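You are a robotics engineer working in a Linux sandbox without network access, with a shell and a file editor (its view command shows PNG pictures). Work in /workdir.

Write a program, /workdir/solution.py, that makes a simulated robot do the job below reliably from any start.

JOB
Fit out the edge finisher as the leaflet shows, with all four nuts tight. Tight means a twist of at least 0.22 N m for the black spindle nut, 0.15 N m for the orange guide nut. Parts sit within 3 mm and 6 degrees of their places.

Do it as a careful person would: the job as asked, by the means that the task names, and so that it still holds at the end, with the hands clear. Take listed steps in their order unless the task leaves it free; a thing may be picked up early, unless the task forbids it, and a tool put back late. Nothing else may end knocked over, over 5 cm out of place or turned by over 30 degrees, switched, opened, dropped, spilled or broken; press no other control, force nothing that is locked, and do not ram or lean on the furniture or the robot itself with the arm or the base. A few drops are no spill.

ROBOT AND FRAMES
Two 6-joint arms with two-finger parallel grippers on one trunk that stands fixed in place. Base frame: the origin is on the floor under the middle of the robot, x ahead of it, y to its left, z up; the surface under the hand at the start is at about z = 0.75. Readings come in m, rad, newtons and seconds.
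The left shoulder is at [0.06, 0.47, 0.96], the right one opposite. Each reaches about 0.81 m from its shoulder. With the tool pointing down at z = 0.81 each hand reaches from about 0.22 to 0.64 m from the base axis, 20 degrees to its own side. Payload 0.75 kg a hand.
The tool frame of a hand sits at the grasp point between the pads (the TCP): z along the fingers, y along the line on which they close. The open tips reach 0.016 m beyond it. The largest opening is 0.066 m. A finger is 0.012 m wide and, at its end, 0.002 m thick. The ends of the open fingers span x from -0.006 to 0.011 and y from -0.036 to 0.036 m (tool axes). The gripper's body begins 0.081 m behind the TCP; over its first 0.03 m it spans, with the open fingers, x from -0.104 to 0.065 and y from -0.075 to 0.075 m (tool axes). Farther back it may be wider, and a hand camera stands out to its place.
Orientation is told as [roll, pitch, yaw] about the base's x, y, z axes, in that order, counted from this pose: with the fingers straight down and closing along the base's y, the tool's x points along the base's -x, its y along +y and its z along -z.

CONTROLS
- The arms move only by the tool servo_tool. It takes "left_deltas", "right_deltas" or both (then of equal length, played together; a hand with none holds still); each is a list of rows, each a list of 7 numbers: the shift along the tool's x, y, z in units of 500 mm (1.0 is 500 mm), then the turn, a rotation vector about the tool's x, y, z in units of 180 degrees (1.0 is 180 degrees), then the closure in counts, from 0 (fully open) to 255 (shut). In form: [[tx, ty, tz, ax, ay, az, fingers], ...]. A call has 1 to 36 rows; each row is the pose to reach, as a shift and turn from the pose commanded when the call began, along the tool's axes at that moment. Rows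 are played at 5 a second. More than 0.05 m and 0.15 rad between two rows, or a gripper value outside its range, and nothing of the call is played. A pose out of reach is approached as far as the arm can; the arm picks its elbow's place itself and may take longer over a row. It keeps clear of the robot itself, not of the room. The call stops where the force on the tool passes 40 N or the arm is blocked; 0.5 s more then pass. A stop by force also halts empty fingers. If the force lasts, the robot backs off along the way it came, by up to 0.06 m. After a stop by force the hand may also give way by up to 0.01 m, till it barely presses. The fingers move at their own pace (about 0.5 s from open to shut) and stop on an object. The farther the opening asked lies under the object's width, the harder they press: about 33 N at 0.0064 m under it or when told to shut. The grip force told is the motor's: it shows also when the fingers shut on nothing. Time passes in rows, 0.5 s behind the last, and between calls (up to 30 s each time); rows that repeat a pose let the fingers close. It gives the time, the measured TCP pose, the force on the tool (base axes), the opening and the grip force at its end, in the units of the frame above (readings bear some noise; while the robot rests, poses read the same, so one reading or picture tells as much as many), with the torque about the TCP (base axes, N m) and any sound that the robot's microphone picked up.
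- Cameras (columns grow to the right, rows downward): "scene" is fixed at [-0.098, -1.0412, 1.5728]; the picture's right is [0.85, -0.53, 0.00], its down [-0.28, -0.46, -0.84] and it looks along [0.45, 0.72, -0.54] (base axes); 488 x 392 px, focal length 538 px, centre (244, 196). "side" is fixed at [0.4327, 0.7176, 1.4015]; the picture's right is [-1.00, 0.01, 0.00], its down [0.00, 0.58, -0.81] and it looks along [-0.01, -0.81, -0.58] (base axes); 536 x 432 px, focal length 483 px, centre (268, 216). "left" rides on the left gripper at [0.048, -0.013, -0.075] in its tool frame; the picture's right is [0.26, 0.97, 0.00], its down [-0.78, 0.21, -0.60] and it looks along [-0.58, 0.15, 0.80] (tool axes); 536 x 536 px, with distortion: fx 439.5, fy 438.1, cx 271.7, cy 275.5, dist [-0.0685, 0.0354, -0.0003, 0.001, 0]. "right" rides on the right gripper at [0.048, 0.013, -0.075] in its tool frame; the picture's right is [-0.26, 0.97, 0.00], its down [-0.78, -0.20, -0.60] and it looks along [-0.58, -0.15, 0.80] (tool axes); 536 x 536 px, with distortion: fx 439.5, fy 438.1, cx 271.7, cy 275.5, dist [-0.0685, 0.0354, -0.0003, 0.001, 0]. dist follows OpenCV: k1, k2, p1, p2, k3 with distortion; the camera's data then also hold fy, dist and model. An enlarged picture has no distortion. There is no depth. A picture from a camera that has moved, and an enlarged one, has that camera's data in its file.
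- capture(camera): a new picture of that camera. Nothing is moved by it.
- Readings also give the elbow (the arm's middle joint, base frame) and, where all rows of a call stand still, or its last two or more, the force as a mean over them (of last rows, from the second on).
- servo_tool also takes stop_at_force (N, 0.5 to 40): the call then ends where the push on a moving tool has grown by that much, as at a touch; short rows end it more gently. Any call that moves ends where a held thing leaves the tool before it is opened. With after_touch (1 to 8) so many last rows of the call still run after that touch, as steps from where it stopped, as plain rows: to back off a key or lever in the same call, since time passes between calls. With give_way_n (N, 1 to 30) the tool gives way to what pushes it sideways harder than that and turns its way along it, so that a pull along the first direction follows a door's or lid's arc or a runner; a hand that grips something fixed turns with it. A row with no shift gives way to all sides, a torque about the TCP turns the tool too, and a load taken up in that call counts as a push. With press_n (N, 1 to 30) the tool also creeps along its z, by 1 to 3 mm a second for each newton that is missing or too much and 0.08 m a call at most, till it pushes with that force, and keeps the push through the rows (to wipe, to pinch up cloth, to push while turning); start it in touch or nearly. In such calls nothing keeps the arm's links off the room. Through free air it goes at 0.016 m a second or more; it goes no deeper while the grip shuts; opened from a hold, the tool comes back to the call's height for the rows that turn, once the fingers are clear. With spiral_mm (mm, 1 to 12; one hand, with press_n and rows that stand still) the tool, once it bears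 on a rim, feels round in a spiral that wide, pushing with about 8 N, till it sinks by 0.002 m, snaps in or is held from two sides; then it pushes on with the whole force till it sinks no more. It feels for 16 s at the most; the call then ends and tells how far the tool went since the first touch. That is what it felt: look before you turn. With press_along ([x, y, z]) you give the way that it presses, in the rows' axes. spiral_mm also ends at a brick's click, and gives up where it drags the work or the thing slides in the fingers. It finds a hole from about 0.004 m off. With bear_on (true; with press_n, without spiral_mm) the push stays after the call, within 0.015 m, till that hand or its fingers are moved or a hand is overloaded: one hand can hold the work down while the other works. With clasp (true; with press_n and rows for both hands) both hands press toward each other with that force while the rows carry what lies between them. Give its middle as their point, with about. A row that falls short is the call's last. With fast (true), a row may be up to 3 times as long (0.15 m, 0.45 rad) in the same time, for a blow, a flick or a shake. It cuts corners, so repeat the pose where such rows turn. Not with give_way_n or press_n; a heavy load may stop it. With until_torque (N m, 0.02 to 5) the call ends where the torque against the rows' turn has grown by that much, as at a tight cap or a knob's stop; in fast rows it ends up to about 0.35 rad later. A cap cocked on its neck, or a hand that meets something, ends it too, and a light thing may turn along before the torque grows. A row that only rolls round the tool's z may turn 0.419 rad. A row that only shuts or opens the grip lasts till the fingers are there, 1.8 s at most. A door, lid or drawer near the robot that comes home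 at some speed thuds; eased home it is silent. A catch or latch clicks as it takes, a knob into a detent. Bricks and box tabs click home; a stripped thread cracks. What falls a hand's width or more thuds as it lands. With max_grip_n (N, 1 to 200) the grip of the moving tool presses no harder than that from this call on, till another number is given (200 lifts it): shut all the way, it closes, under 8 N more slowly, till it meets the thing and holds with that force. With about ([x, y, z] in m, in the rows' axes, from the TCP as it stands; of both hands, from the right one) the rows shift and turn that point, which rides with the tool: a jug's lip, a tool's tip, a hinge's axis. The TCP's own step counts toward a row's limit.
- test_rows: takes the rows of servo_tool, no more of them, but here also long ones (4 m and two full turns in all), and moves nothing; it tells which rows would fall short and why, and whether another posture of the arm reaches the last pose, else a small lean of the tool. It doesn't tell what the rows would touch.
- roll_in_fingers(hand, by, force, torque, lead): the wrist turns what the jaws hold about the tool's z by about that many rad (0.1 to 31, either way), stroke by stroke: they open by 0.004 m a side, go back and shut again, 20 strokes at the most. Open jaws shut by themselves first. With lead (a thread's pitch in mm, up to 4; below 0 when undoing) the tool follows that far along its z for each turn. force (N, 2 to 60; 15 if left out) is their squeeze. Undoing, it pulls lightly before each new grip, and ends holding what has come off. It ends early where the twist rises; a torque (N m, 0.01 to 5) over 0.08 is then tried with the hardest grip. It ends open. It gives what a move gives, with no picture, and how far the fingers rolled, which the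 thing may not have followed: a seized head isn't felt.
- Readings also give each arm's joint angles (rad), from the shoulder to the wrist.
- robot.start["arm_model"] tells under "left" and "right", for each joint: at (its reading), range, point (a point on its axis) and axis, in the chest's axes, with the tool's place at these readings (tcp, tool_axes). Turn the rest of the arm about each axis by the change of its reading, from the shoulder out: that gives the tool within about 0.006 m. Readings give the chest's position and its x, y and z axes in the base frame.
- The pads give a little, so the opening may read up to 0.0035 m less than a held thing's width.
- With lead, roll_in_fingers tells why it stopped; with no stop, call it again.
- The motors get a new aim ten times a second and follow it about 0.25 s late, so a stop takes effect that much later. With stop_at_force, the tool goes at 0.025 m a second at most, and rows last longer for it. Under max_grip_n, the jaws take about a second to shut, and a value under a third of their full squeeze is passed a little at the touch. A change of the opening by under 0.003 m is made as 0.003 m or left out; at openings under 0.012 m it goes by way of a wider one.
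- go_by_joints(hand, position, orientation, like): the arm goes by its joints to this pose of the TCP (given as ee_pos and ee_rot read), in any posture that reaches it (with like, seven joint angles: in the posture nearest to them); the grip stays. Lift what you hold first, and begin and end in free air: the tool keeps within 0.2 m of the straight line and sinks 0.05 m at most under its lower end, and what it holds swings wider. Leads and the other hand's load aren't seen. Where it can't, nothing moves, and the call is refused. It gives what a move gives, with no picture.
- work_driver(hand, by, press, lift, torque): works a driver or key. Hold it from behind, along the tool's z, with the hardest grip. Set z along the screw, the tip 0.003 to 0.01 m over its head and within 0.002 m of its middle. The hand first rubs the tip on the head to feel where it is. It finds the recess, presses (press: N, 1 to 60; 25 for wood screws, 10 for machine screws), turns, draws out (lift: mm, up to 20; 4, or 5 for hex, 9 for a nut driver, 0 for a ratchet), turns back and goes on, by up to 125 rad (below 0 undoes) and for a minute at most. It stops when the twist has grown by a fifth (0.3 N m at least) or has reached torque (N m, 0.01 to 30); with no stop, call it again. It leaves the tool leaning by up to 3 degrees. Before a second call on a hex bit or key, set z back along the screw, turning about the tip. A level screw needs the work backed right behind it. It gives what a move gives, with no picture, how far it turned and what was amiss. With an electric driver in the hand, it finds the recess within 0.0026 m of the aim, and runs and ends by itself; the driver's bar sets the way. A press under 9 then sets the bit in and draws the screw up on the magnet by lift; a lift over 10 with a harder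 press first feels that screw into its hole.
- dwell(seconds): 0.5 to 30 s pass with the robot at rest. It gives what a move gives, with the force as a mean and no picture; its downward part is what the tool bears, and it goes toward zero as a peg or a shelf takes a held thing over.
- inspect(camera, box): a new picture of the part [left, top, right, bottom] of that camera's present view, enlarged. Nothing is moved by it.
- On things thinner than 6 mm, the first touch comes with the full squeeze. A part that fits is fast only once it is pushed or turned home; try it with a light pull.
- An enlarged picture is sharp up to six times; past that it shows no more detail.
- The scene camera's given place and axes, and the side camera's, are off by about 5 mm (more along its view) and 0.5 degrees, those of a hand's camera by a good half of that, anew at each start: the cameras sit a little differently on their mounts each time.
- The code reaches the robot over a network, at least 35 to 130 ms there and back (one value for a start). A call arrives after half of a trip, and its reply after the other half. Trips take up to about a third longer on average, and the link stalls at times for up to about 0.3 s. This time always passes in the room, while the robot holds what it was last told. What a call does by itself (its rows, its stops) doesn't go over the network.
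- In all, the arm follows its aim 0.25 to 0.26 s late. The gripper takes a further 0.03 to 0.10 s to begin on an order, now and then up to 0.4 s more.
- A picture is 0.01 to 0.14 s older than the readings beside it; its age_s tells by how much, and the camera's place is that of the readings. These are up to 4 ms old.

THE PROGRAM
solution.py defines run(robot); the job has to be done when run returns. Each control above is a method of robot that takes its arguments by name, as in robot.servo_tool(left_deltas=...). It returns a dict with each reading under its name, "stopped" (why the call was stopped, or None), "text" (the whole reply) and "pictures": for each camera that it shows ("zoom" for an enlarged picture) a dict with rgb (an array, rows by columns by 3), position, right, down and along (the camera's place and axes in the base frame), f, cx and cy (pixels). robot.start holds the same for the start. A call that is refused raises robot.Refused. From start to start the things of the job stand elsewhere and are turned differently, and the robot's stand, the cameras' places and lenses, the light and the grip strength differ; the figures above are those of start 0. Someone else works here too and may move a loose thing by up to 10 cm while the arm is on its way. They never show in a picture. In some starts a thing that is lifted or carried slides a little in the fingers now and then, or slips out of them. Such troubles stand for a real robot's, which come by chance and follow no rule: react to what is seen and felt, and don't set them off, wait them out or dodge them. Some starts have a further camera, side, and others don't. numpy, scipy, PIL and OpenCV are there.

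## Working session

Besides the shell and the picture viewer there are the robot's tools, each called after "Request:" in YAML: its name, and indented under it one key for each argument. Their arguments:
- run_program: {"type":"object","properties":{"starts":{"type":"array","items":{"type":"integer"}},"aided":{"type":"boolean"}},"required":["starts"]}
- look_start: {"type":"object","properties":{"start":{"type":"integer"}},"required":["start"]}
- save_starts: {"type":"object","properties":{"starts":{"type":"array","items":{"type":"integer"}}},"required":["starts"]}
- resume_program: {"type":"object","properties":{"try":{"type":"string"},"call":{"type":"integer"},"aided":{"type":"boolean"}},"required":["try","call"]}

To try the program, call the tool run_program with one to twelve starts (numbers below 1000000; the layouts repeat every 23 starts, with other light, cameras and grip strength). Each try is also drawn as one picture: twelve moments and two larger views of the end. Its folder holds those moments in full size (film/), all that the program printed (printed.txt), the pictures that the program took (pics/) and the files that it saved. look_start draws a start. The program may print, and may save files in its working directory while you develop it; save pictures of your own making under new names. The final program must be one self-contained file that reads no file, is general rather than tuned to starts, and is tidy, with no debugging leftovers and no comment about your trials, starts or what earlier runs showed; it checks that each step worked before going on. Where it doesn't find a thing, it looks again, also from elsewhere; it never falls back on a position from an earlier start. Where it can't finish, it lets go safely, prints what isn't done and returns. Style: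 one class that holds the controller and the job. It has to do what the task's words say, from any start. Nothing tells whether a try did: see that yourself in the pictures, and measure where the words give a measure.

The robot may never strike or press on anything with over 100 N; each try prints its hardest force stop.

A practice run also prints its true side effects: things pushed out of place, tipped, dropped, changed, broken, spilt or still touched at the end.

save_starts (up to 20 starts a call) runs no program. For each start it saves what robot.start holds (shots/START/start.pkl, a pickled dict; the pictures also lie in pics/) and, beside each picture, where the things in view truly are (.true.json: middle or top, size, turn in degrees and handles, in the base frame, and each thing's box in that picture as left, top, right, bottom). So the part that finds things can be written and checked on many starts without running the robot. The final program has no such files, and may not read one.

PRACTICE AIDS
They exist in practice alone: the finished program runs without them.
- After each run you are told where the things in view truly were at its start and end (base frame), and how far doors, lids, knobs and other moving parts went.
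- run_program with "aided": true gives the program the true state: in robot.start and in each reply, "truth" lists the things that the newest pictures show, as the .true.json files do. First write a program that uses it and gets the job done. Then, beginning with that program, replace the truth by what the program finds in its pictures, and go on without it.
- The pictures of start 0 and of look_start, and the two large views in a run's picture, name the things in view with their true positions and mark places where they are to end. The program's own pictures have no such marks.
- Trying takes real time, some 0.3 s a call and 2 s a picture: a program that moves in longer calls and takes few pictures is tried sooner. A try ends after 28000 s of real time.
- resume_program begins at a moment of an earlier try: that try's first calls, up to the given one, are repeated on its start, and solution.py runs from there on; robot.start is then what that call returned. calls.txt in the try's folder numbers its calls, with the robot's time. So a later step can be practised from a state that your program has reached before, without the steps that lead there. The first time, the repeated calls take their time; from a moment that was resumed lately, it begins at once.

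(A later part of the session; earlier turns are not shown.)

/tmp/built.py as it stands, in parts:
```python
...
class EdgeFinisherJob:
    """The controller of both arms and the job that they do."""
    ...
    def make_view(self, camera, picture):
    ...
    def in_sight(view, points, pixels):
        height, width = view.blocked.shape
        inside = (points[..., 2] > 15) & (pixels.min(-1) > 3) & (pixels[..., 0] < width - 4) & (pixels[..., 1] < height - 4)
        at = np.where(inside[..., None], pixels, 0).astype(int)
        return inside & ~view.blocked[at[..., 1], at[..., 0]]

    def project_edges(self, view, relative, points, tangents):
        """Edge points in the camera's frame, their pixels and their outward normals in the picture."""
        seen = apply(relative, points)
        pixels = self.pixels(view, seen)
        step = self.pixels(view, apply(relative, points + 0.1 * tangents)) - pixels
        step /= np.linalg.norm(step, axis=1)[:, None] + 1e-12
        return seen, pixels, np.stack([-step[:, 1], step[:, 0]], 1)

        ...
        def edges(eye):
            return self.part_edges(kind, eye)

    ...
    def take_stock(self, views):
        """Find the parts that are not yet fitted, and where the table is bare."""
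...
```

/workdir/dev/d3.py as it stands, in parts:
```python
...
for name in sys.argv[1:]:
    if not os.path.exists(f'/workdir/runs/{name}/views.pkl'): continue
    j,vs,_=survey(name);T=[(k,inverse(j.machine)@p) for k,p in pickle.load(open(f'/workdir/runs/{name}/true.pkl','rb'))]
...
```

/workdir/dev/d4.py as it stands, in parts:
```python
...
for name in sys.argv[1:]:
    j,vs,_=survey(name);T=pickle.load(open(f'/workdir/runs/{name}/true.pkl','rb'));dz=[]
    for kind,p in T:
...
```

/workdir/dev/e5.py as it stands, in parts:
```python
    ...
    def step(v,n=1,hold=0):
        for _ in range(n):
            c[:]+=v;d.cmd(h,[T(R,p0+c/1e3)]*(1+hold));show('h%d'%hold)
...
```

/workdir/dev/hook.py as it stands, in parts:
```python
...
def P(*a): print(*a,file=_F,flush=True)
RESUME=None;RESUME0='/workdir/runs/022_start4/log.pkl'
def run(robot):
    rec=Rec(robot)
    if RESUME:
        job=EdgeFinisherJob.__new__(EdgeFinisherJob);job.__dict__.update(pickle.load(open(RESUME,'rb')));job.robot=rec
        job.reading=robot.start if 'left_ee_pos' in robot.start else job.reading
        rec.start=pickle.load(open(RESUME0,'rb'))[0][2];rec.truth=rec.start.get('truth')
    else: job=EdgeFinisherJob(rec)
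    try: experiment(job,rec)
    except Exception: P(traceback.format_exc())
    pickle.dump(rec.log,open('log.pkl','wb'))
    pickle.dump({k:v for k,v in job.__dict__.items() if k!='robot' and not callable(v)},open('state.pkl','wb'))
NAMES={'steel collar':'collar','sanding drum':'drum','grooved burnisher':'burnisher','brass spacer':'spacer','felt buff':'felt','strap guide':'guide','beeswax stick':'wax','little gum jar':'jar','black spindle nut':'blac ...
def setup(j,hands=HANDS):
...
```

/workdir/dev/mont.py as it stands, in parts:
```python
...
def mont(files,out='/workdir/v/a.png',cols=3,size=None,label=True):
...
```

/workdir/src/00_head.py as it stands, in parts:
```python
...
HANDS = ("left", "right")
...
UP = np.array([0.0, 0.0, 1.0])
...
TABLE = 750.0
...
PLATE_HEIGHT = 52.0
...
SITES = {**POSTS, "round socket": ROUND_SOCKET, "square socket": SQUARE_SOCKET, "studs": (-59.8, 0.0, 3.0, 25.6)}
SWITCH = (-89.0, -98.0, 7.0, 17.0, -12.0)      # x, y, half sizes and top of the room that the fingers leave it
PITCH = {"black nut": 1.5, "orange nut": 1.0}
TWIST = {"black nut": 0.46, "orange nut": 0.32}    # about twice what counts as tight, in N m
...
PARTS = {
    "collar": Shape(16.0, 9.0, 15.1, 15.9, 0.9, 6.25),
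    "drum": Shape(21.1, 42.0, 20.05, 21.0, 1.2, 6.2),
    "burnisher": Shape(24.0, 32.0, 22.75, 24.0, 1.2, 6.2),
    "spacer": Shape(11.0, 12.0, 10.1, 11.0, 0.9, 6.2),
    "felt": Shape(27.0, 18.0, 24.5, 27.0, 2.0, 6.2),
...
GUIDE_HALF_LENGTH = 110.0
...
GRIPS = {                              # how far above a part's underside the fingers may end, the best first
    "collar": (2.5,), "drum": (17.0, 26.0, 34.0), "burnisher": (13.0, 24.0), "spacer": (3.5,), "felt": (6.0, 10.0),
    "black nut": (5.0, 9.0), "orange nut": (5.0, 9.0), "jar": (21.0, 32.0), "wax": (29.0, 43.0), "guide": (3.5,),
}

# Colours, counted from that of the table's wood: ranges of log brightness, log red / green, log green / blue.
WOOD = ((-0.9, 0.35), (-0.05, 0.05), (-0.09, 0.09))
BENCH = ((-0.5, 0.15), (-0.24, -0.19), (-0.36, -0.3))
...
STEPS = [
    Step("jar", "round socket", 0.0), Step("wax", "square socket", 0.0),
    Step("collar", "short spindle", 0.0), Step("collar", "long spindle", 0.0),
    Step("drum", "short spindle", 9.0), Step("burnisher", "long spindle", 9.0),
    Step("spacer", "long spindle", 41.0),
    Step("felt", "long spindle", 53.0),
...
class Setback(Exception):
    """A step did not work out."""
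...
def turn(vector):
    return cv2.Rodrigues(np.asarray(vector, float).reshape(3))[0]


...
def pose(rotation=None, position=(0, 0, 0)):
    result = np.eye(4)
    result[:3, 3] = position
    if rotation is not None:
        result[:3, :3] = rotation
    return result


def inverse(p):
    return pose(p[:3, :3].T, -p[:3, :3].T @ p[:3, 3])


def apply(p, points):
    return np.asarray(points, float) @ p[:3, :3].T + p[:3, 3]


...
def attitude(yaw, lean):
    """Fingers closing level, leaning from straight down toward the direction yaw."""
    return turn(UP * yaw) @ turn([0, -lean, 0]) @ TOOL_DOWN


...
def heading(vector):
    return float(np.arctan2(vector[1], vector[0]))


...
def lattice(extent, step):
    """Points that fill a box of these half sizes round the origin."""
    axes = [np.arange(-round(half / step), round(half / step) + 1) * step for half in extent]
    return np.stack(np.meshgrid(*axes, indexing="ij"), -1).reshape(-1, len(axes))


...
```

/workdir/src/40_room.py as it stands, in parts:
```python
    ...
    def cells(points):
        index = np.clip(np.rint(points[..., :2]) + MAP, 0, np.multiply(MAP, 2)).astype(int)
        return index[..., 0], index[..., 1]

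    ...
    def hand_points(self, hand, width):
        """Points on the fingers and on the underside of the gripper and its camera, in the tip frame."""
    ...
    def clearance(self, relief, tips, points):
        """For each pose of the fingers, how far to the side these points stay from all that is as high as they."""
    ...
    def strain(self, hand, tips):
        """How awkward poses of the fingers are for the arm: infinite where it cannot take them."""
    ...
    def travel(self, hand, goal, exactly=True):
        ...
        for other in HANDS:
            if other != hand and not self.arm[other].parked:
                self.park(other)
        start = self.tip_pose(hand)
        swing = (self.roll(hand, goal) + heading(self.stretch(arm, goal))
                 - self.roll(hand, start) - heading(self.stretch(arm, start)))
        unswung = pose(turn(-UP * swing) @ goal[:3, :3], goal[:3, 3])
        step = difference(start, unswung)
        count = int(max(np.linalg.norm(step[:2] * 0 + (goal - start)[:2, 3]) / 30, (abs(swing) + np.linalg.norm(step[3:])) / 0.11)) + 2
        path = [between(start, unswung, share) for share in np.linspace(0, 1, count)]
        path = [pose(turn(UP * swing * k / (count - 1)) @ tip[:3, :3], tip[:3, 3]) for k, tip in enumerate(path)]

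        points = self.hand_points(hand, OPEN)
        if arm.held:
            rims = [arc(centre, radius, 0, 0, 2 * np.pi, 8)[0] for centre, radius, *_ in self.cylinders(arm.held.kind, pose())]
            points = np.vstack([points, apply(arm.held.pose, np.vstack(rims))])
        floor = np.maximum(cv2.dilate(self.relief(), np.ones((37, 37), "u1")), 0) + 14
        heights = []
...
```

View /workdir/start0/pics/000_scene.png

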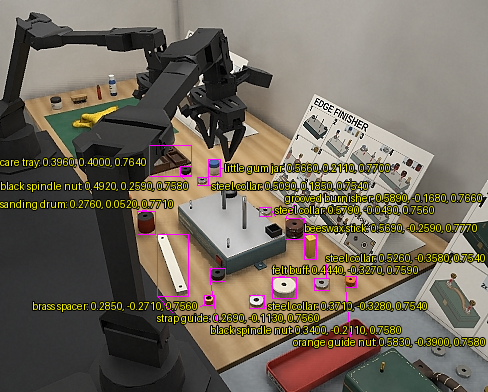

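```bash
cd /workdir && cat dev/x5.py; echo -----; cat dev/x6.py; echo -----; cat dev/x7.py; echo ----; cat dev/cover.py; cat runs/026_start0/printed.txt | head -50
```

```text
def experiment(j,rec):
    for h in HANDS: j.park(h)
    h='left';a=j.arm[h];first=True
    for az in (-.2,-.8,-1.15):
      for lean in (0,-.25,.25):
        o=[]
        for dy in (0,-.8,.8,1.57,-1.57):
            now=j.read_tool(h)
            rs=np.arange(340,150,-10)
            tips=[pose(attitude(az,0),a.shoulder*[1,1,0]+along(az)*340+UP*900)]+[pose(attitude(az+dy,lean),a.shoulder*[1,1,0]+along(az)*r+UP*768) for r in rs]
            rows=[[*(d[:3]/500).tolist(),*(d[3:]/np.pi).tolist(),0] for d in (difference(now,t) for t in tips)]
            t=time.time();r=j.call('test_rows',left_deltas=rows)
            if first: P({k:v for k,v in r.items() if k!='truth'},time.time()-t);first=False
            P(az,lean,dy,r['text'][:150].replace('\n',' '))
-----
RESUME='/workdir/runs/022_start4/mid.pkl'
def experiment(j,rec):
    h='left';arm=j.arm[h];c=apply(j.machine,(12.2,50,0));y0=heading(c-arm.shoulder)
    def tp(yaw,z): return pose(attitude(y0+yaw,0),c+UP*z)
    def rep(tag):
        j.look(h);ST(j,h,tag+' Tz %.2f roll %.2f lag %s'%(TZ(j,h),j.read_angles(h)[5],1000*arm.lag));P('      ',TR(rec,'black nut',c))
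    rep('start')
    now=j.tip_pose(h)
    j.follow(h,[pose(turn(-UP*a)@now[:3,:3],now[:3,3]-UP*3) for a in np.linspace(0.1,2.5,10)],free=False,until_torque=.2);rep('first')
    z=73
    for n in range(10):
        j.set_opening(h,46);rep('opened')
        yaw=wrap(heading(j.tip_pose(h)[:,1])-np.pi/2-y0)
        j.follow(h,[tp(a,z) for a in np.linspace(yaw,2.5,10)]);P(j.settle(h,tp(2.5,z),level=.8,height=1))
        j.set_opening(h,0,max_grip_n=10);j.call('dwell',seconds=.5);rep('shut')
        s=j.follow(h,[tp(a,z) for a in np.linspace(2.4,-2.5,20)],free=False,until_torque=.1);rep('stroke')
        t=TR(rec,'black nut',c);z=t[0][2]*1000-879+73
        if s: break
    SAVE(j)
-----
RESUME='/workdir/runs/023_start4/mid.pkl'
def experiment(j,rec):
    h='left';arm=j.arm[h];c=apply(j.machine,(12.2,50,0))
    def rep(tag,look=True):
        r=j.reading;s=r.get('sound')
        if look: j.look(h)
        P(tag,'Tz %.2f roll %.3f'%(TZ(j,h),j.read_angles(h)[5]),'w %.1f'%j.opening(h),r[h+'_ft_force'],TR(rec,'black nut',c)[1],r.get('stopped') or '',s or '')
    rep('start')
    j.set_opening(h,0,max_grip_n=200);rep('hard')
    for lim in (.25,.45,.65):
        for n in range(60):
            j.play(h,[np.r_[0,0,0,0,0,0.015]]*1);rep('+%d'%n)
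            if TZ(j,h)<-lim: break
        for n in range(14):
            j.play(h,[np.r_[0,0,0,0,0,-0.01]]*1);rep('   -%d'%n)
----
exec(open('/workdir/dev/off.py').read())
import itertools
j,vs,_=survey('026_start4')
for a in j.arm.values(): a.errors[:]=0
V={h:[v for v in vs if v.hand==h][0] for h in HANDS}
g=lattice((270,370,0),12)+(10,10,-38);g=g[((np.abs(g[:,0])>98)|(np.abs(g[:,1])>143))&((g[:,0]<175)|(g[:,1]<-150)|(g[:,1]>200))]
Ms=[pose(None,(x,y,800)) for x in (445,495) for y in (-90,10,110)]
wt=np.concatenate([np.where((np.abs(g[:,0])<135)&(np.abs(g[:,1])<170),3,1)*(g[:,0]+M[0,3]>205) for M in Ms])
def cover(c):
    tx,ty,yaw,lean=c;out=[]
    for M in Ms:
        j.machine=M;n=0
        for h in HANDS:
            a=j.arm[h];s=a.side;tip=j.viewpoint(h,apply(M,(tx,s*ty,-50)),s*yaw,lean,1035)
            tool=j.within_reach(a,tip@pose(None,-TIP));tip=tool@pose(None,TIP)
            hull=apply(tip,[(x,y,z) for x in (-108,62) for y in (-75,75) for z in (-97,-235)])
            if hull[:,0].min()<145: tip=shifted(tip,(145-hull[:,0].min(),0,0))
            v=V[h];v.camera=tip@inverse(a.tip)
            ok=j.overhead(v,v.rgb,g[None])[1][0]
            for d in ((14,0,0),(-14,0,0),(0,14,0),(0,-14,0)): ok&=j.overhead(v,v.rgb,(g+d)[None])[1][0]|((np.abs((g+d)[:,:2])<(110,150)).all(1))
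            n=n+ok
        out.append(n)
    return np.concatenate(out)
C=list(itertools.product((-170,-90,0,90,170),(0,70,150,270),(-1.5,-1,-.5,0,.4),(-.3,0)))
K=np.array([cover(c) for c in C])
val=lambda n:(wt*np.array([0,10,14,15.5,16])[np.minimum(n,4)]).sum(-1)
for N in (5,6,7):
    sel=[]
    for it in range(N+14):
        if len(sel)==N: sel.pop(0)
        base=K[sel].sum(0) if sel else 0*K[0];sel.append(int(val(base+K).argmax()))
    n=K[sel].sum(0);print(N,[C[i] for i in sel],[(round(float(((n<=k)*(wt>0)).sum()/(wt>0).sum()),4)) for k in (0,1,2)])
    G=np.tile(g,(6,1));print(G[(n==0)&(wt>0)][::3,:2].astype(int).tolist()[:12])
```

```bash
cd /workdir && cat runs/024_start4/o.txt | cut -c1-200 | head -60; cat runs/023_start4/o.txt | cut -c1-200 | head -50; cat dev/mont.py
```

```text
start Tz 0.09 roll 1.083 w 32.5 8.2 [-0.11, -0.08, -0.09] [0.1, -0.6, 6.1] ([0.457, 0.06, 0.87], -30.0, 0)  
hard Tz 0.06 roll 1.088 w 31.9 30.9 [-0.13, -0.08, -0.06] [-0.7, 2.2, 4.2] ([0.457, 0.06, 0.87], -30.0, 0)  
time_s: 512.2
left_ee_pos: [0.4611, 0.0566, 0.8824]
left_ee_rot: [-0.026, -0.026, 0.284]
left_ft_force: [-0.7, 2.2, 4.2]
left_mean force: [-1.11, 1.57, 3.61]
left_torque: [-0.13, -0.08, -0.06]
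left_grip_width: 0.0319
left_grasp_force: 30.9
left_joint angles: [0.803, 0.883, 0.0, 0.763, -0.009, 1.461, 1.087]
left_elbow: [0.247, 0.2759, 1.1041]
right_ee_pos: [0.2813, -0.4665, 1.0192]
right_ee_rot: [-0.004, -0.012, -0.001]
right_ft_force: [0.9, 0.1, -1.0]
right_mean force: [0.29, -0.37, -0.25]
right_torque: [-0.02, 0.0, -0.02]
right_grip_width: 0.066
right_grasp_force: 0.1
right_joint angles: [0.019, -0.457, 0.0, 2.15, -0.003, 1.436, 0.021]
right_elbow: [-0.019, -0.4711, 1.2549]
left joints allow a turn about the tool's z of: [4.014, -1.92]
chest position: [0.0, -0.0, 0.9599]
chest axes: [[1.0, 0.0, 0.0], [0.0, 1.0, 0.0], [0.0, 0.0, 1.0]]
0 Tz -0.05 roll 1.084 w 31.9 31.2 [0.23, 0.13, 0.06] [7.8, -9.5, 6.1] ([0.457, 0.06, 0.87], -30.0, 0)  
1 Tz -0.06 roll 1.063 w 31.9 30.9 [0.39, 0.22, 0.07] [9.0, -8.8, 7.7] ([0.457, 0.06, 0.87], -31.0, 0)  
2 Tz -0.08 roll 1.040 w 31.9 31.6 [0.34, 0.09, 0.09] [5.3, -6.8, 0.0] ([0.457, 0.06, 0.87], -33.0, 0)  
3 Tz -0.06 roll 1.018 w 31.9 31.3 [0.22, 0.2, 0.06] [8.5, -9.6, 4.4] ([0.457, 0.06, 0.87], -34.0, 0)  
4 Tz -0.04 roll 1.005 w 31.9 30.9 [0.31, 0.16, 0.05] [7.8, -9.1, 4.7] ([0.457, 0.06, 0.87], -34.0, 0)  
5 Tz -0.06 roll 0.983 w 31.9 31.2 [0.33, 0.05, 0.07] [3.5, -6.0, 0.6] ([0.457, 0.06, 0.87], -36.0, 0)  
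6 Tz -0.23 roll 0.972 w 31.9 30.8 [-0.27, -0.26, 0.23] [-7.9, 7.4, -1.5] ([0.457, 0.06, 0.87], -36.0, 0)  
7 Tz -0.08 roll 0.943 w 31.9 31.2 [0.14, 0.35, 0.08] [4.0, -4.6, 2.5] ([0.457, 0.06, 0.87], -38.0, 0)  
8 Tz -0.06 roll 0.919 w 31.9 31.1 [0.37, 0.16, 0.07] [5.0, -7.0, 3.1] ([0.457, 0.06, 0.87], -39.0, 0)  
9 Tz -0.25 roll 0.913 w 31.9 31.3 [0.04, 0.23, 0.25] [3.6, -4.2, 0.0] ([0.457, 0.06, 0.87], -40.0, 0)  
10 Tz -0.05 roll 0.875 w 31.9 31.2 [0.27, 0.13, 0.06] [5.5, -6.6, 3.6] ([0.457, 0.06, 0.87], -42.0, 0)  
11 Tz -0.03 roll 0.861 w 31.9 31.3 [0.43, 0.1, 0.04] [6.1, -7.0, 2.2] ([0.457, 0.06, 0.87], -43.0, 0)  
12 Tz -0.30 roll 0.855 w 31.9 31.6 [-0.16, -0.22, 0.3] [-8.3, 7.7, -1.2] ([0.457, 0.06, 0.87], -43.0, 0)  
13 Tz -0.08 roll 0.828 w 31.9 31.4 [0.08, 0.24, 0.08] [8.1, -9.6, 4.1] ([0.457, 0.06, 0.87], -44.0, 0)  
14 Tz -0.06 roll 0.801 w 31.9 31.3 [0.42, 0.21, 0.07] [10.2, -11.2, 7.2] ([0.457, 0.06, 0.87], -46.0, 0)  
15 Tz -0.28 roll 0.794 w 31.9 31.2 [-0.26, -0.23, 0.28] [-8.4, 6.9, -2.8] ([0.457, 0.06, 0.87], -46.0, 0)  
16 Tz -0.06 roll 0.764 w 31.9 31.5 [0.16, 0.28, 0.06] [9.0, -10.4, 6.9] ([0.457, 0.06, 0.87], -48.0, 0)  
17 Tz -0.17 roll 0.750 w 31.9 31.2 [-0.36, -0.2, 0.16] [-3.1, 2.5, 0.2] ([0.457, 0.06, 0.87], -49.0, 0)  
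18 Tz -0.39 roll 0.741 w 31.9 31.0 [-0.01, -0.24, 0.4] [-3.4, 0.8, 0.0] ([0.457, 0.06, 0.87], -49.0, 0)  
19 Tz -0.47 roll 0.727 w 31.9 31.0 [-0.01, -0.21, 0.48] [-3.4, 0.4, 0.3] ([0.457, 0.06, 0.87], -49.0, 0)  
20 Tz -0.49 roll 0.704 w 31.9 31.5 [-0.06, 0.21, 0.48] [6.6, -7.8, 3.0] ([0.457, 0.06, 0.87], -50.0, 0)  
21 Tz -0.49 roll 0.684 w 31.9 31.3 [0.11, -0.09, 0.5] [4.1, -5.4, -0.2] ([0.457, 0.06, 0.87], -51.0, 0)  
22 Tz -0.53 roll 0.673 w 31.9 31.2 [0.07, -0.32, 0.54] [-6.9, 5.0, -1.7] ([0.457, 0.06, 0.87], -52.0, 0)  
23 Tz -0.08 roll 0.623 w 32.0 31.8 [-0.08, -0.08, 0.08] [5.4, -7.0, 2.1] ([0.457, 0.06, 0.87], -54.0, 0)  
24 Tz -0.05 roll 0.601 w 32.0 31.3 [0.02, 0.1, 0.05] [9.7, -10.6, 4.0] ([0.457, 0.06, 0.87], -56.0, 0)  
25 Tz -0.06 roll 0.578 w 32.0 31.0 [0.01, 0.1, 0.06] [9.1, -10.8, 3.3] ([0.457, 0.06, 0.87], -57.0, 0)  
26 Tz -0.09 roll 0.563 w 32.0 31.2 [0.02, 0.0, 0.09] [5.7, -8.5, 2.4] ([0.457, 0.06, 0.87], -58.0, 0)  
27 Tz -0.16 roll 0.549 w 32.0 31.8 [0.22, 0.03, 0.17] [8.3, -8.9, 0.7] ([0.457, 0.06, 0.87], -58.0, 0)  
28 Tz -0.52 roll 0.546 w 32.0 30.9 [0.29, -0.06, 0.53] [6.3, -8.7, -0.5] ([0.457, 0.06, 0.87], -59.0, 0)  
29 Tz -0.08 roll 0.499 w 32.0 31.4 [0.04, 0.22, 0.07] [11.4, -13.2, 5.8] ([0.457, 0.06, 0.87], -61.0, 0)  
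30 Tz -0.07 roll 0.477 w 32.0 31.9 [0.31, 0.08, 0.08] [12.2, -14.3, 5.2] ([0.457, 0.06, 0.87], -63.0, 0)  
31 Tz -0.27 roll 0.475 w 32.0 31.7 [0.03, -0.34, 0.28] [-1.2, -1.3, -1.3] ([0.457, 0.06, 0.87], -63.0, 0)  
32 Tz -0.52 roll 0.472 w 32.0 31.2 [0.07, -0.29, 0.53] [-1.5, 0.4, 1.0] ([0.457, 0.06, 0.87], -63.0, 0)  
33 Tz -0.05 roll 0.424 w 32.0 31.1 [-0.02, 0.22, 0.04] [11.8, -13.6, 5.6] ([0.457, 0.06, 0.87], -66.0, 0)  
34 Tz -0.03 roll 0.399 w 32.0 31.1 [0.21, 0.09, 0.04] [10.9, -12.8, 6.6] ([0.457, 0.06, 0.87], -67.0, 0)  
35 Tz -0.30 roll 0.398 w 32.0 31.2 [-0.08, -0.42, 0.31] [-4.9, 2.9, -3.2] ([0.457, 0.06, 0.87], -67.0, 0)  
start Tz -0.04 roll 0.02 lag [ 0.71 -8.27 -5.53  0.34 -3.5  -0.83] #1 tip [449.95  59.35 873.19] F [4.9, -5.6, 13.9] T [0.3, 0.32, 0.04] w 32.1 g 32.6  
       ([0.457, 0.06, 0.879], -28.0, 0)
first Tz -0.08 roll -2.46 lag [  3.42 -44.08  -2.79  -0.23   4.4  -16.05] #3 tip [452.47  59.52 872.68] F [10.2, -7.6, 3.5] T [-0.08, 0.25, 0.07] w 32.1 g 32.8  
       ([0.457, 0.06, 0.878], -172.0, 0)
opened Tz -0.06 roll -2.46 lag [  3.42 -44.08  -2.79  -0.23   4.4  -16.05] #5 tip [449.46  58.19 871.13] F [8.1, -9.3, 1.0] T [0.1, 0.16, 0.06] w 46.1 g 0.0  
       ([0.457, 0.06, 0.878], -172.0, 0)
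[ 0.24 -0.52  0.1 ]
shut Tz 0.04 roll 2.53 lag [  2.   -34.03 -11.5   -2.36   3.5    0.81] #14 tip [451.49  59.98 875.06] F [5.5, -4.0, -0.7] T [0.07, 0.15, -0.04] w 33.4 g 9.1  
       ([0.457, 0.06, 0.878], -170.0, 0)
stroke Tz -0.10 roll -2.46 lag [ -0.12 -50.4    0.06  -3.66 -13.18 -10.12] #17 tip [448.65  60.06 872.65] F [1.1, -0.9, -1.5] T [-0.05, -0.06, 0.1] w 32.4 g 8.7  
       ([0.457, 0.06, 0.877], -84.0, 0)
opened Tz 0.00 roll -2.47 lag [ -0.12 -50.4    0.06  -3.66 -13.18 -10.12] #19 tip [449.54  57.19 872.79] F [8.0, -9.9, -1.8] T [0.16, 0.09, 0.0] w 46.4 g 0.1  
       ([0.457, 0.06, 0.877], -84.0, 0)
[-0.37 -0.39 -0.21]
shut Tz -0.06 roll 2.52 lag [ -0.69 -32.28 -11.5   -0.04   3.5   -0.65] #27 tip [451.78  60.16 872.58] F [4.2, -4.3, -0.1] T [0.06, 0.08, 0.06] w 33.4 g 9.2  
       ([0.457, 0.06, 0.877], -84.0, 0)
stroke Tz -0.06 roll -2.46 lag [  0.11 -54.26   6.25   0.42 -13.65 -10.31] #30 tip [450.11  59.98 870.34] F [8.3, -9.0, 0.1] T [0.29, 0.13, 0.07] w 33.4 g 9.0  
       ([0.457, 0.06, 0.876], -7.0, 0)
opened Tz -0.02 roll -2.47 lag [  0.11 -54.26   6.25   0.42 -13.65 -10.31] #32 tip [450.56  59.33 870.73] F [3.4, -3.9, -2.3] T [0.08, 0.14, 0.02] w 46.4 g 0.1  
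       ([0.457, 0.06, 0.876], -7.0, 0)
[ 0.37  0.24 -0.92]
shut Tz -0.07 roll 2.52 lag [ -2.   -48.79  -0.5   -1.99  -3.5   -3.  ] #38 tip [451.71  59.35 870.08] F [0.3, -0.4, -4.0] T [-0.14, -0.14, 0.07] w 32.5 g 9.5  
       ([0.457, 0.06, 0.876], -7.0, 0)
stroke Tz -0.06 roll -2.47 lag [  0.24 -55.55   7.28   2.94 -11.61  -5.47] #41 tip [450.96  59.96 868.93] F [11.4, -11.0, 0.1] T [0.23, 0.04, 0.07] w 32.5 g 9.0  
       ([0.457, 0.06, 0.875], 66.0, 0)
opened Tz -0.04 roll -2.47 lag [  0.24 -55.55   7.28   2.94 -11.61  -5.47] #43 tip [450.24  59.38 870.12] F [4.2, -3.8, -2.5] T [-0.08, -0.13, 0.04] w 46.5 g 0.1  
       ([0.457, 0.06, 0.875], 66.0, 0)
[-0.51 -0.48  0.07]
shut Tz -0.01 roll 2.52 lag [ -0.96 -49.69  -0.5   -0.44  -3.5   -3.  ] #50 tip [451.58  60.9  869.5 ] F [11.0, -11.3, 0.3] T [0.18, 0.07, 0.01] w 33.4 g 8.6  
       ([0.457, 0.06, 0.875], 67.0, 0)
stroke Tz -0.07 roll -2.47 lag [ -0.28 -46.63  -9.62   3.24   1.33  -9.11] #53 tip [450.43  60.2  867.92] F [10.8, -11.7, 1.3] T [0.21, 0.14, 0.07] w 32.5 g 6.9  
       ([0.457, 0.06, 0.874], 156.0, 0)
opened Tz 0.00 roll -2.47 lag [ -0.28 -46.63  -9.62   3.24   1.33  -9.11] #55 tip [450.37  60.17 868.22] F [5.1, -5.4, -1.7] T [0.07, -0.03, 0.0] w 46.5 g 0.0  
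       ([0.457, 0.06, 0.874], 156.0, 0)
[ 0.32  0.38 -0.7 ]
shut Tz 0.04 roll 2.52 lag [  0.57 -39.11  -9.35  -0.96   1.23   3.  ] #66 tip [451.98  59.12 869.06] F [6.0, -3.2, -0.9] T [0.1, -0.03, -0.04] w 33.4 g 8.2  
       ([0.457, 0.06, 0.874], 158.0, 0)
stroke Tz -0.06 roll -2.47 lag [  0.76 -53.33   4.42   0.66  -9.13  -7.69] #69 tip [450.84  59.81 867.32] F [12.7, -12.3, 1.1] T [0.25, 0.07, 0.07] w 32.5 g 8.8  
       ([0.457, 0.06, 0.873], -114.0, 0)
opened Tz -0.03 roll -2.47 lag [  0.76 -53.33   4.42   0.66  -9.13  -7.69] #71 tip [448.09  58.14 866.83] F [6.6, -6.7, -1.3] T [0.01, 0.14, 0.03] w 46.5 g 0.1  
       ([0.457, 0.06, 0.873], -114.0, 0)
[-0.16 -0.48  0.4 ]
shut Tz 0.00 roll 2.52 lag [  2.   -48.7   -0.5    1.46  -3.5    0.59] #79 tip [451.49  60.   867.28] F [-2.8, 3.8, -2.8] T [-0.09, -0.19, 0.0] w 33.4 g 8.8  
       ([0.457, 0.06, 0.873], -113.0, 0)
stroke Tz -0.03 roll -2.47 lag [  0.03 -48.6   -4.88   1.92  -3.    -7.63] #82 tip [450.38  60.09 866.22] F [3.6, -2.7, 0.3] T [0.01, -0.17, 0.03] w 33.4 g 8.6  
       ([0.457, 0.06, 0.871], -36.0, 0)
opened Tz -0.05 roll -2.47 lag [  0.03 -48.6   -4.88   1.92  -3.    -7.63] #84 tip [450.26  59.72 863.81] F [10.3, -10.8, -1.5] T [0.16, 0.09, 0.05] w 46.4 g 0.0  
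       ([0.457, 0.06, 0.871], -36.0, 0)
[ 0.24  0.05 -0.22]
shut Tz -0.02 roll 2.52 lag [ -2.   -46.46  -0.5    1.24  -3.5   -3.  ] #91 tip [451.85  58.98 867.68] F [0.2, 0.3, -0.3] T [0.04, 0.01, 0.02] w 32.6 g 8.6  
import sys
from PIL import Image, ImageDraw
def mont(files,out='/workdir/v/a.png',cols=3,size=None,label=True):
    ims=[Image.open(f).convert('RGB') if isinstance(f,str) else Image.fromarray(f) for f in files]
    if size: ims=[i.resize((size,int(size*i.size[1]/i.size[0])),Image.LANCZOS) for i in ims]
    w=max(i.size[0] for i in ims);h=max(i.size[1] for i in ims)
    W=Image.new('RGB',(w*min(cols,len(ims)),h*((len(ims)+cols-1)//cols)))
    for k,i in enumerate(ims):
        if label: ImageDraw.Draw(i).text((2,2),files[k].split('/')[-1] if isinstance(files[k],str) else str(k),fill=(0,255,0))
        W.paste(i,((k%cols)*w,(k//cols)*h))
    W.save(out)
if __name__=='__main__':
    mont(sys.argv[3:],cols=int(sys.argv[1]),size=int(sys.argv[2]) or None)
```

```bash
cd /workdir && python3 - <<'E'
import re
p='src/40_room.py';s=open(p).read()
s=s.replace("""        count = int(max(np.linalg.norm(step[:2] * 0 + (goal - start)[:2, 3]) / 30, (abs(swing) + np.linalg.norm(step[3:])) / 0.11)) + 2
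""","""        count = int(max(np.linalg.norm((goal - start)[:2, 3]) / 30, (abs(swing) + np.linalg.norm(step[3:])) / 0.11)) + 2
""")
open(p,'w').write(s)
p='src/00_head.py';s=open(p).read()
s=s.replace("""
# Colours, counted""","""LEANS = (0.0, 0.1, 0.2, 0.3, 0.4, 0.5, 0.6, -0.15, -0.3)
SLACK = 4.0                            # the least gap between an open finger and a part
RELAY_COST = 5.0                       # of setting a part down on the way, beside the costs of the grasps

# Colours, counted""")
open(p,'w').write(s)
E
cat > src/45_plan.py <<'E'

    # -------------------------------------------------------------------------------------- planning

    @staticmethod
    def grasp(kind, lean, height):
        """The fingers' pose on a part, in its frame."""
        height += 3.4 * abs(np.sin(lean))
        return pose(attitude(0, lean), (min(PARTS[kind].height - height, 12) / 2 * np.tan(lean), 0, height))

    def rate(self, hand, kind, tips, relief, lift):
        """The costs of these poses of the fingers round a part, and the room that they have."""
        cost = (self.strain(hand, tips) + self.strain(hand, pose(None, UP * lift) @ tips)) / 2
        room, possible = np.zeros(cost.shape), np.isfinite(cost)
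        if possible.any():
            room[possible] = self.clearance(relief, tips[possible], self.hand_points(hand, 2 * (PARTS[kind].radius + SLACK)))
        return np.where(room > 1.5, cost + (np.maximum(10 - room, 0) / 3) ** 2, np.inf), room

    def berths(self, kind, place, relief, lift=50.0, gaps=(0,)):
        """For each hand and grasp, the best way for it to face a part at this place or a small gap above."""
        count = {"wax": 4, "guide": 2}.get(kind, 36)
        places = np.array([place @ pose(turn(UP * 2 * np.pi * k / count), UP * gap) for gap in gaps for k in range(count)])
        ways = [(self.grasp(kind, lean, height), (lean / 0.2) ** 2 / 2 + rank)
                for lean in LEANS for rank, height in enumerate(GRIPS[kind])]
        tips = self.machine @ places @ np.array([grasp for grasp, _ in ways])[:, None]
        result = []
        for hand in HANDS:
            costs, rooms = self.rate(hand, kind, tips, relief, lift)
            for (grasp, effort), cost, room in zip(ways, costs + np.repeat(gaps, count) / 3, rooms):
                k = cost.argmin()
                result.append(SimpleNamespace(hand=hand, grasp=grasp, place=places[k], cost=cost[k] + effort,
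                                              width=2 * (PARTS[kind].radius + np.clip(SLACK + 0.6 * (room[k] - 4), SLACK, 9))))
        return result

    def free_spots(self, kind, relief):
        """Some places on the bare table, near the robot, where a part can stand."""
        taken = (relief > -PLATE_HEIGHT).astype("u1")
        if kind == "guide":
            taken = cv2.dilate(taken, np.ones((1, 2 * int(GUIDE_HALF_LENGTH) - 50), "u1"))
        spots = lattice((90, 400, 0), 10) + (330, 0, TABLE)
        places = apply(inverse(self.machine), spots)
        room = cv2.distanceTransform(1 - taken, cv2.DIST_L2, 5)[self.cells(places)] - PARTS[kind].radius
        score = np.where(room > 16, np.minimum(room, 35) - np.abs(spots[:, 1]) / 10 - spots[:, 0] / 20, -np.inf)
        for _ in range(6):
            best = score.argmax()
            if np.isfinite(score[best]):
                yield pose(turn(UP * np.pi / 2), places[best])
            score[np.linalg.norm(spots - spots[best], axis=1) < 55] = -np.inf

    def plan(self, step):
        """The cheapest move of a part toward its site: straight there, or to where another grasp can take it on."""
        def cheapest(part, sources, goals, further=0.0):
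            source, goal = min(zip(sources, goals), key=lambda pair: pair[0].cost + pair[1].cost)
            return SimpleNamespace(part=part, source=source, goal=goal, final=not further, cost=source.cost + goal.cost + further)

        x, y, _, top = SITES[step.site]
        low = top - 4 if step.kind in PITCH else step.seat
        relief = self.relief()
        goals = self.berths(step.kind, pose(turn(UP * np.pi / 2), (x, y, low)), relief, top + 12 - low, (0, 5, 10))
        sources = [(part, self.berths(part.kind, part.place, self.relief(part))) for part in self.loose if part.kind == step.kind]
        if not sources:
            raise Setback(f"no {step.kind} is to be seen")
        plans = [cheapest(*source, goals) for source in sources]
        if min(plan.cost for plan in plans) > RELAY_COST:
            for spot in self.free_spots(step.kind, relief):
                stops = self.berths(step.kind, spot, relief)
                plans += [cheapest(*source, stops, cheapest(None, stops, goals).cost + RELAY_COST) for source in sources]
        best = min(plans, key=lambda plan: plan.cost)
        if np.isinf(best.cost):
            raise Setback(f"there is no room to take the {step.kind} to its place")
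        return best

    def plan_strokes(self, nut, seat):
        """The hand, its grasp and the falling run of yaws that turn a nut farthest in one stroke."""
        relief, options = self.relief(nut), []
        seated = pose(None, (*nut.place[:2, 3], seat))
        for hand, arm in self.arm.items():
            yaws = heading(apply(inverse(self.machine), arm.shoulder) * -1 + seated[:3, 3]) + np.arange(2.4, -2.45, -0.1)
            for lean in (0.0, 0.1, 0.2, 0.3, 0.4, 0.5):
                grasp = self.grasp(nut.kind, lean, GRIPS[nut.kind][0])
                tips = np.array([self.machine @ seated @ pose(turn(UP * yaw)) @ grasp for yaw in yaws])
                cost, room = self.rate(hand, nut.kind, tips, relief, nut.place[2, 3] - seat)
                good = np.r_[False, (cost < 7) & (room > 4), False]
                for first, last in np.flatnonzero(np.diff(good)).reshape(-1, 2):
                    options.append(SimpleNamespace(hand=hand, grasp=grasp, yaws=yaws[first:last],
                                                   worth=(last - first - 1) * (1 - 1.2 * lean) / (1 + cost[first:last].mean() / 8)))
        if not options:
            raise Setback(f"there is no room to turn the {nut.kind}")
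        return max(options, key=lambda option: option.worth)
E
cat > dev/off.py <<'E'
import sys,pickle,glob,types,numpy as np,cv2,time,json
sys.path.insert(0,'/workdir/dev')
from mont import mont
np.set_printoptions(linewidth=200,suppress=True,precision=2)
_src=''.join(open(f).read() for f in sorted(glob.glob('/workdir/src/[0-8]*.py')))
open('/tmp/built.py','w').write(_src)
exec(compile(_src,'/tmp/built.py','exec'))
def job(start):
    return EdgeFinisherJob(SimpleNamespace(start=start,Refused=Exception))
def shot(s): return pickle.load(open(f'/workdir/shots/{s}/start.pkl','rb'))
def rdir(r): return glob.glob(f'/workdir/runs/{r:03d}_*')[0] if isinstance(r,int) else f'/workdir/runs/{r}'
def runlog(r): return pickle.load(open(rdir(r)+'/log.pkl','rb'))
def runstate(r): return pickle.load(open(rdir(r)+'/state.pkl','rb'))
def overlay(j,view,rel,edges,scale=1):
    pts,tan,pol=edges(inverse(rel)[:3,3]);seen,px,n=j.project_edges(view,rel,pts,tan);ok=j.in_sight(view,seen,px)
    im=cv2.resize(view.rgb.astype('u1'),None,fx=scale,fy=scale,interpolation=cv2.INTER_CUBIC)
    for p in px[ok]: cv2.circle(im,tuple(((p+.5)*scale).astype(int).tolist()),1,(0,255,0),-1)
    return im
def at(j,L,i):
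    while 'left_ee_pos' not in L[i][2]: i-=1
    j.reading=L[i][2]
NAMES={'steel collar':'collar','sanding drum':'drum','grooved burnisher':'burnisher','brass spacer':'spacer','felt buff':'felt','strap guide':'guide','beeswax stick':'wax','little gum jar':'jar','black spindle nut':'black nut','orange guide nut':'orange nut'}
def survey(name):
    d=f'/workdir/runs/{name}/';L=pickle.load(open(d+'log.pkl','rb'));j=job(L[0][2]);st=pickle.load(open(d+'state.pkl','rb'))
    for h,a in st.pop('arm').items(): j.arm[h].__dict__.update(a.__dict__)
    j.__dict__.update(st)
    vs=[]
    for o in pickle.load(open(d+'views.pkl','rb')):
        v=j.make_view(o.hand,o.picture);v.hand,v.tool,v.angles,v.camera,v.blocked,v.tag=o.hand,o.tool,o.angles,o.camera,o.blocked,o.tag;vs.append(v)
    T=[(NAMES[t['name']],np.array(t['centre'])*1000,np.radians(t['yaw'])) for t in L[0][2]['truth'] if t['name'] in NAMES]
    return j,vs,T
E
cat > dev/p1.py <<'E'
exec(open('/workdir/dev/off.py').read())
import os
for n in sys.argv[1:]:
    name=f'026_start{n}';cache=f'/tmp/stock_{n}.pkl'
    j,vs,_=survey(name)
    if os.path.exists(cache): j.loose,j.clutter=pickle.load(open(cache,'rb'))
    else:
        t=time.time();miss=j.take_stock([v for v in vs if v.tag=='survey']);print('missing',miss,'%.1fs'%(time.time()-t))
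        pickle.dump((j.loose,j.clutter),open(cache,'wb'))
    cv2.imwrite(f'/tmp/relief_{n}.png',cv2.applyColorMap(np.clip(30*np.sqrt(j.relief()+PLATE_HEIGHT),0,255).astype('u1')[::-1,::-1],cv2.COLORMAP_JET))
    out=[];t=time.time()
    lean=lambda g:np.arctan2(g[0,2],-g[2,2])
    for st in STEPS:
        for k in range(3):
            try: p=j.plan(st)
            except Setback as e:
                out.append('FAIL '+str(e)+str([q.place[:2,3].round() for q in j.loose if q.kind==st.kind]));c=[q for q in j.loose if q.kind==st.kind];p=SimpleNamespace(part=c[0] if c else SimpleNamespace(kind=st.kind));break
            out.append('%s%s%s%.1f c%.0f+%.0f%s'%(st.kind,'' if p.final else '>',p.source.hand[0].upper(),lean(p.source.grasp),p.source.cost,p.goal.cost,' g%d'%(p.goal.place[2,3]-st.seat) if p.final and st.kind not in PITCH and p.goal.place[2,3]>st.seat+.1 else ''))
            p.part.place=p.goal.place
            if p.final: break
        j.loose=[q for q in j.loose if q is not p.part];j.fitted.append(p.part)
        x,y,_,top=SITES[st.site]
        if st.kind in PITCH:
            p.part.place=pose(None,(x,y,top-4));s=j.plan_strokes(p.part,st.seat);out.append('[%s%.1f %.1f]'%(s.hand[0],lean(s.grasp),s.yaws[0]-s.yaws[-1]))
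        p.part.place=pose(turn(UP*np.pi/2),(x,y,st.seat))
    print(n,j.machine[:2,3].round(),'%.0fs'%(time.time()-t),'; '.join(out))
print(j.arm['left'].limits.T)
E
python3 dev/p1.py 0 1 2 3 4 5 & python3 dev/p1.py 6 8 9 10 11 > /tmp/b.txt; wait; cat /tmp/b.txt
```

```text
missing [] 16.8s
0 [445. -91.] 5s jarL0.3 c1+2; waxR0.0 c0+0; collarR0.1 c0+1; collarR0.0 c0+2 g5; drumR0.2 c1+1; burnisherR0.4 c8+3; spacerR0.0 c0+0; feltR0.0 c0+0; collarL0.4 c2+2; FAIL there is no room to take the collar to its place[array([134.,  40.])]; black nutR0.3 c2+1; [r0.1 2.9]; black nut>L0.0 c0+0; black nutR0.0 c0+0; [r0.0 4.8]; guideR-0.1 c0+0; orange nutL0.0 c0+0; [l0.0 4.8]; orange nutR0.1 c0+0; [r0.0 4.8]
missing ['collar'] 21.7s
1 [445. -90.] 5s FAIL there is no room to take the jar to its place[array([119., 123.])]; waxR0.3 c2+2; collarR0.1 c0+1; collarR0.0 c0+2 g5; drumL0.4 c2+3; burnisherR0.0 c0+0; spacerR0.0 c0+0; feltR0.2 c10+2; collarL0.4 c2+2; FAIL no collar is to be seen[]; black nutR0.1 c0+1; [r0.1 2.9]; black nutR0.0 c0+0; [r0.0 4.8]; FAIL there is no room to take the guide to its place[array([-123., -100.])]; orange nutL0.1 c0+0; [l0.0 4.8]; orange nutR0.0 c0+0; [r0.0 4.8]
missing [] 15.4s
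2 [496. -40.] 4s jarL0.3 c1+2; FAIL there is no room to take the wax to its place[array([ 165., -284.])]; collarL0.4 c2+2; collarR0.2 c1+2 g5; drumL0.4 c3+2; burnisherR0.2 c1+1; spacerR0.2 c1+1; feltR0.2 c1+1; collarL0.4 c2+2; collarR0.2 c2+1; black nutL0.4 c2+2; [l0.5 1.8]; black nutR0.2 c1+1; [r0.2 2.6]; guideR0.0 c3+2 g5; orange nutL0.0 c1+0; [l0.0 4.8]; FAIL there is no room to take the orange nut to its place[array([144., -52.])]; [r0.0 4.8]
missing ['burnisher'] 18.4s
3 [445. 112.] 7s jarL0.0 c0+0; waxL0.4 c6+6; collarL0.0 c0+0; collarL0.1 c0+2 g5; drumL0.2 c1+1; FAIL no burnisher is to be seen[]; spacerL0.1 c2+0; felt>R0.0 c0+0; feltL0.1 c0+0; collarL0.0 c6+0; collar>R0.2 c1+1; collarL0.1 c0+0; black nutL0.0 c0+0; [l0.0 4.8]; black nut>R0.0 c0+0; black nutL0.1 c0+0; [l0.0 4.8]; FAIL there is no room to take the guide to its place[array([-219.,   69.])]; orange nutL0.0 c0+0; [l0.0 4.8]; orange nutR0.2 c1+1; [r0.0 4.8]
missing [] 14.3s
4 [443.  12.] 3s jarL0.0 c0+0; waxR0.2 c1+1; collarL0.1 c0+0; collarR0.2 c1+2 g5; drumL0.1 c0+0; burnisherR0.2 c1+1; spacerR0.2 c1+1; feltR0.6 c5+5; collarL0.0 c0+1; collarR0.2 c1+1; black nutL0.1 c0+0; [l0.0 4.8]; black nutR0.2 c1+1; [r0.2 2.6]; guideR0.0 c0+3 g5; orange nutL0.0 c0+0; [l0.0 4.8]; orange nutR0.0 c0+0; [r0.0 4.8]
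missing [] 13.2s
5 [496.  63.] 5s jarL0.1 c0+0; waxR0.6 c5+7; collarL0.1 c0+0; collarL0.4 c2+2; drumL0.2 c1+1; burnisherR0.5 c3+3; spacerR0.5 c3+3; feltR0.5 c3+3; collar>R0.0 c0+0; collarL0.1 c0+0; collarR0.5 c3+3; black nutL0.1 c0+0; [l0.0 4.8]; black nutR0.5 c4+3; [l0.5 1.6]; FAIL there is no room to take the guide to its place[array([-123.,    9.])]; orange nutL0.0 c0+0; [l0.0 4.8]; orange nutR0.1 c0+0; [r0.0 4.8]
[[-3.05 -1.82  0.03 -3.05 -1.83 -3.05]
 [ 3.05  1.22  3.11  3.05  2.2   3.05]]
missing [] 16.0s
6 [445. -92.] 5s jarL0.3 c1+2; waxR0.0 c0+0; collarR0.1 c0+1; collarR0.0 c0+2 g5; drumL0.4 c2+3; burnisherR0.0 c0+0; spacerR0.0 c0+0; feltR0.0 c0+0; collarL0.4 c3+2; collar>L0.0 c0+0; collarR0.0 c0+0; black nutR0.1 c0+1; [r0.1 2.9]; black nut>L0.3 c2+1; black nutR0.0 c0+0; [r0.0 4.8]; guideR0.0 c0+2 g5; orange nutR0.1 c0+0; [l0.0 4.8]; orange nut>L0.0 c0+0; orange nutR0.0 c0+0; [r0.0 4.8]
missing [] 20.5s
8 [488.  59.] 5s jarL0.2 c1+1; FAIL there is no room to take the wax to its place[array([ -98., -112.])]; collarL0.1 c0+0; collarL0.4 c2+2; drumL0.1 c0+0; burnisherR0.4 c2+3; spacerR0.4 c2+3; feltR0.4 c2+3; collarL0.1 c0+0; collarL0.4 c2+2; black nutL0.4 c3+2; [l0.0 4.8]; black nutR0.4 c2+4; [l0.5 1.8]; FAIL there is no room to take the guide to its place[array([-228.,  -75.])]; orange nutL0.0 c0+0; [l0.0 4.8]; FAIL there is no room to take the orange nut to its place[array([113., -93.])]; [r0.0 4.8]
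missing ['guide'] 23.2s
9 [496. -42.] 4s jarL0.3 c1+2; waxR0.2 c1+1; collarL0.4 c2+2; collarR0.2 c1+2 g5; drumL0.4 c2+2; burnisherR0.2 c1+1; FAIL there is no room to take the spacer to its place[array([158., -50.])]; feltR0.2 c1+1; collarL0.4 c2+2; collarR0.2 c1+1; black nutL0.4 c2+2; [l0.5 1.8]; black nutR0.2 c1+1; [r0.2 2.6]; FAIL no guide is to be seen[]; orange nutL0.0 c0+0; [l0.0 4.8]; orange nutR0.4 c4+2; [r0.0 4.8]
missing [] 17.4s
10 [493. -43.] 4s FAIL there is no room to take the jar to its place[array([110.,  -2.])]; waxR0.1 c0+1; collarL0.4 c2+2; collarR0.3 c2+3; drumR0.5 c3+3; burnisherR0.2 c1+1; spacerR0.3 c2+1; feltR0.2 c1+1; collarL0.4 c2+2; FAIL there is no room to take the collar to its place[array([ 116., -113.])]; black nutL0.4 c2+2; [l0.5 1.7]; black nutR0.2 c1+1; [r0.2 2.7]; guide>L0.0 c0+0; guideR0.0 c0+2 g5; orange nutL0.0 c0+0; [l0.0 4.8]; orange nutR0.1 c0+0; [r0.0 4.8]
missing [] 13.2s
11 [438. 114.] 5s jarL0.1 c0+0; waxR0.5 c3+4; collarL0.0 c0+0; collarL0.2 c3+2 g5; drumL0.0 c0+0; burnisherL0.1 c0+0; spacer>R0.0 c0+0; spacerL0.1 c0+0; felt>R0.0 c0+0; feltL0.1 c0+0; collar>R0.0 c0+0; collarL0.0 c0+0; collarR0.5 c3+3; black nutL0.0 c0+0; [l0.0 4.8]; black nutR0.5 c3+3; [l0.0 4.8]; guideL0.1 c0+0; orange nutL0.1 c3+1; [l0.0 4.8]; FAIL there is no room to take the orange nut to its place[array([122., -46.])]; [r0.0 4.8]
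[[-3.05 -1.82  0.03 -3.05 -1.83 -3.05]
 [ 3.05  1.22  3.11  3.05  2.2   3.05]]
```

```bash
cd /workdir && python3 - <<'E'
import sys;sys.path.insert(0,'dev')
from mont import mont
import cv2
ims=[cv2.imread(f'/tmp/relief_{n}.png')[90:660,:,::-1].copy() for n in (0,1,2,3,5,8,9,10)]
mont(ims,cols=2,size=720)
E
```

```text
(no output)
```

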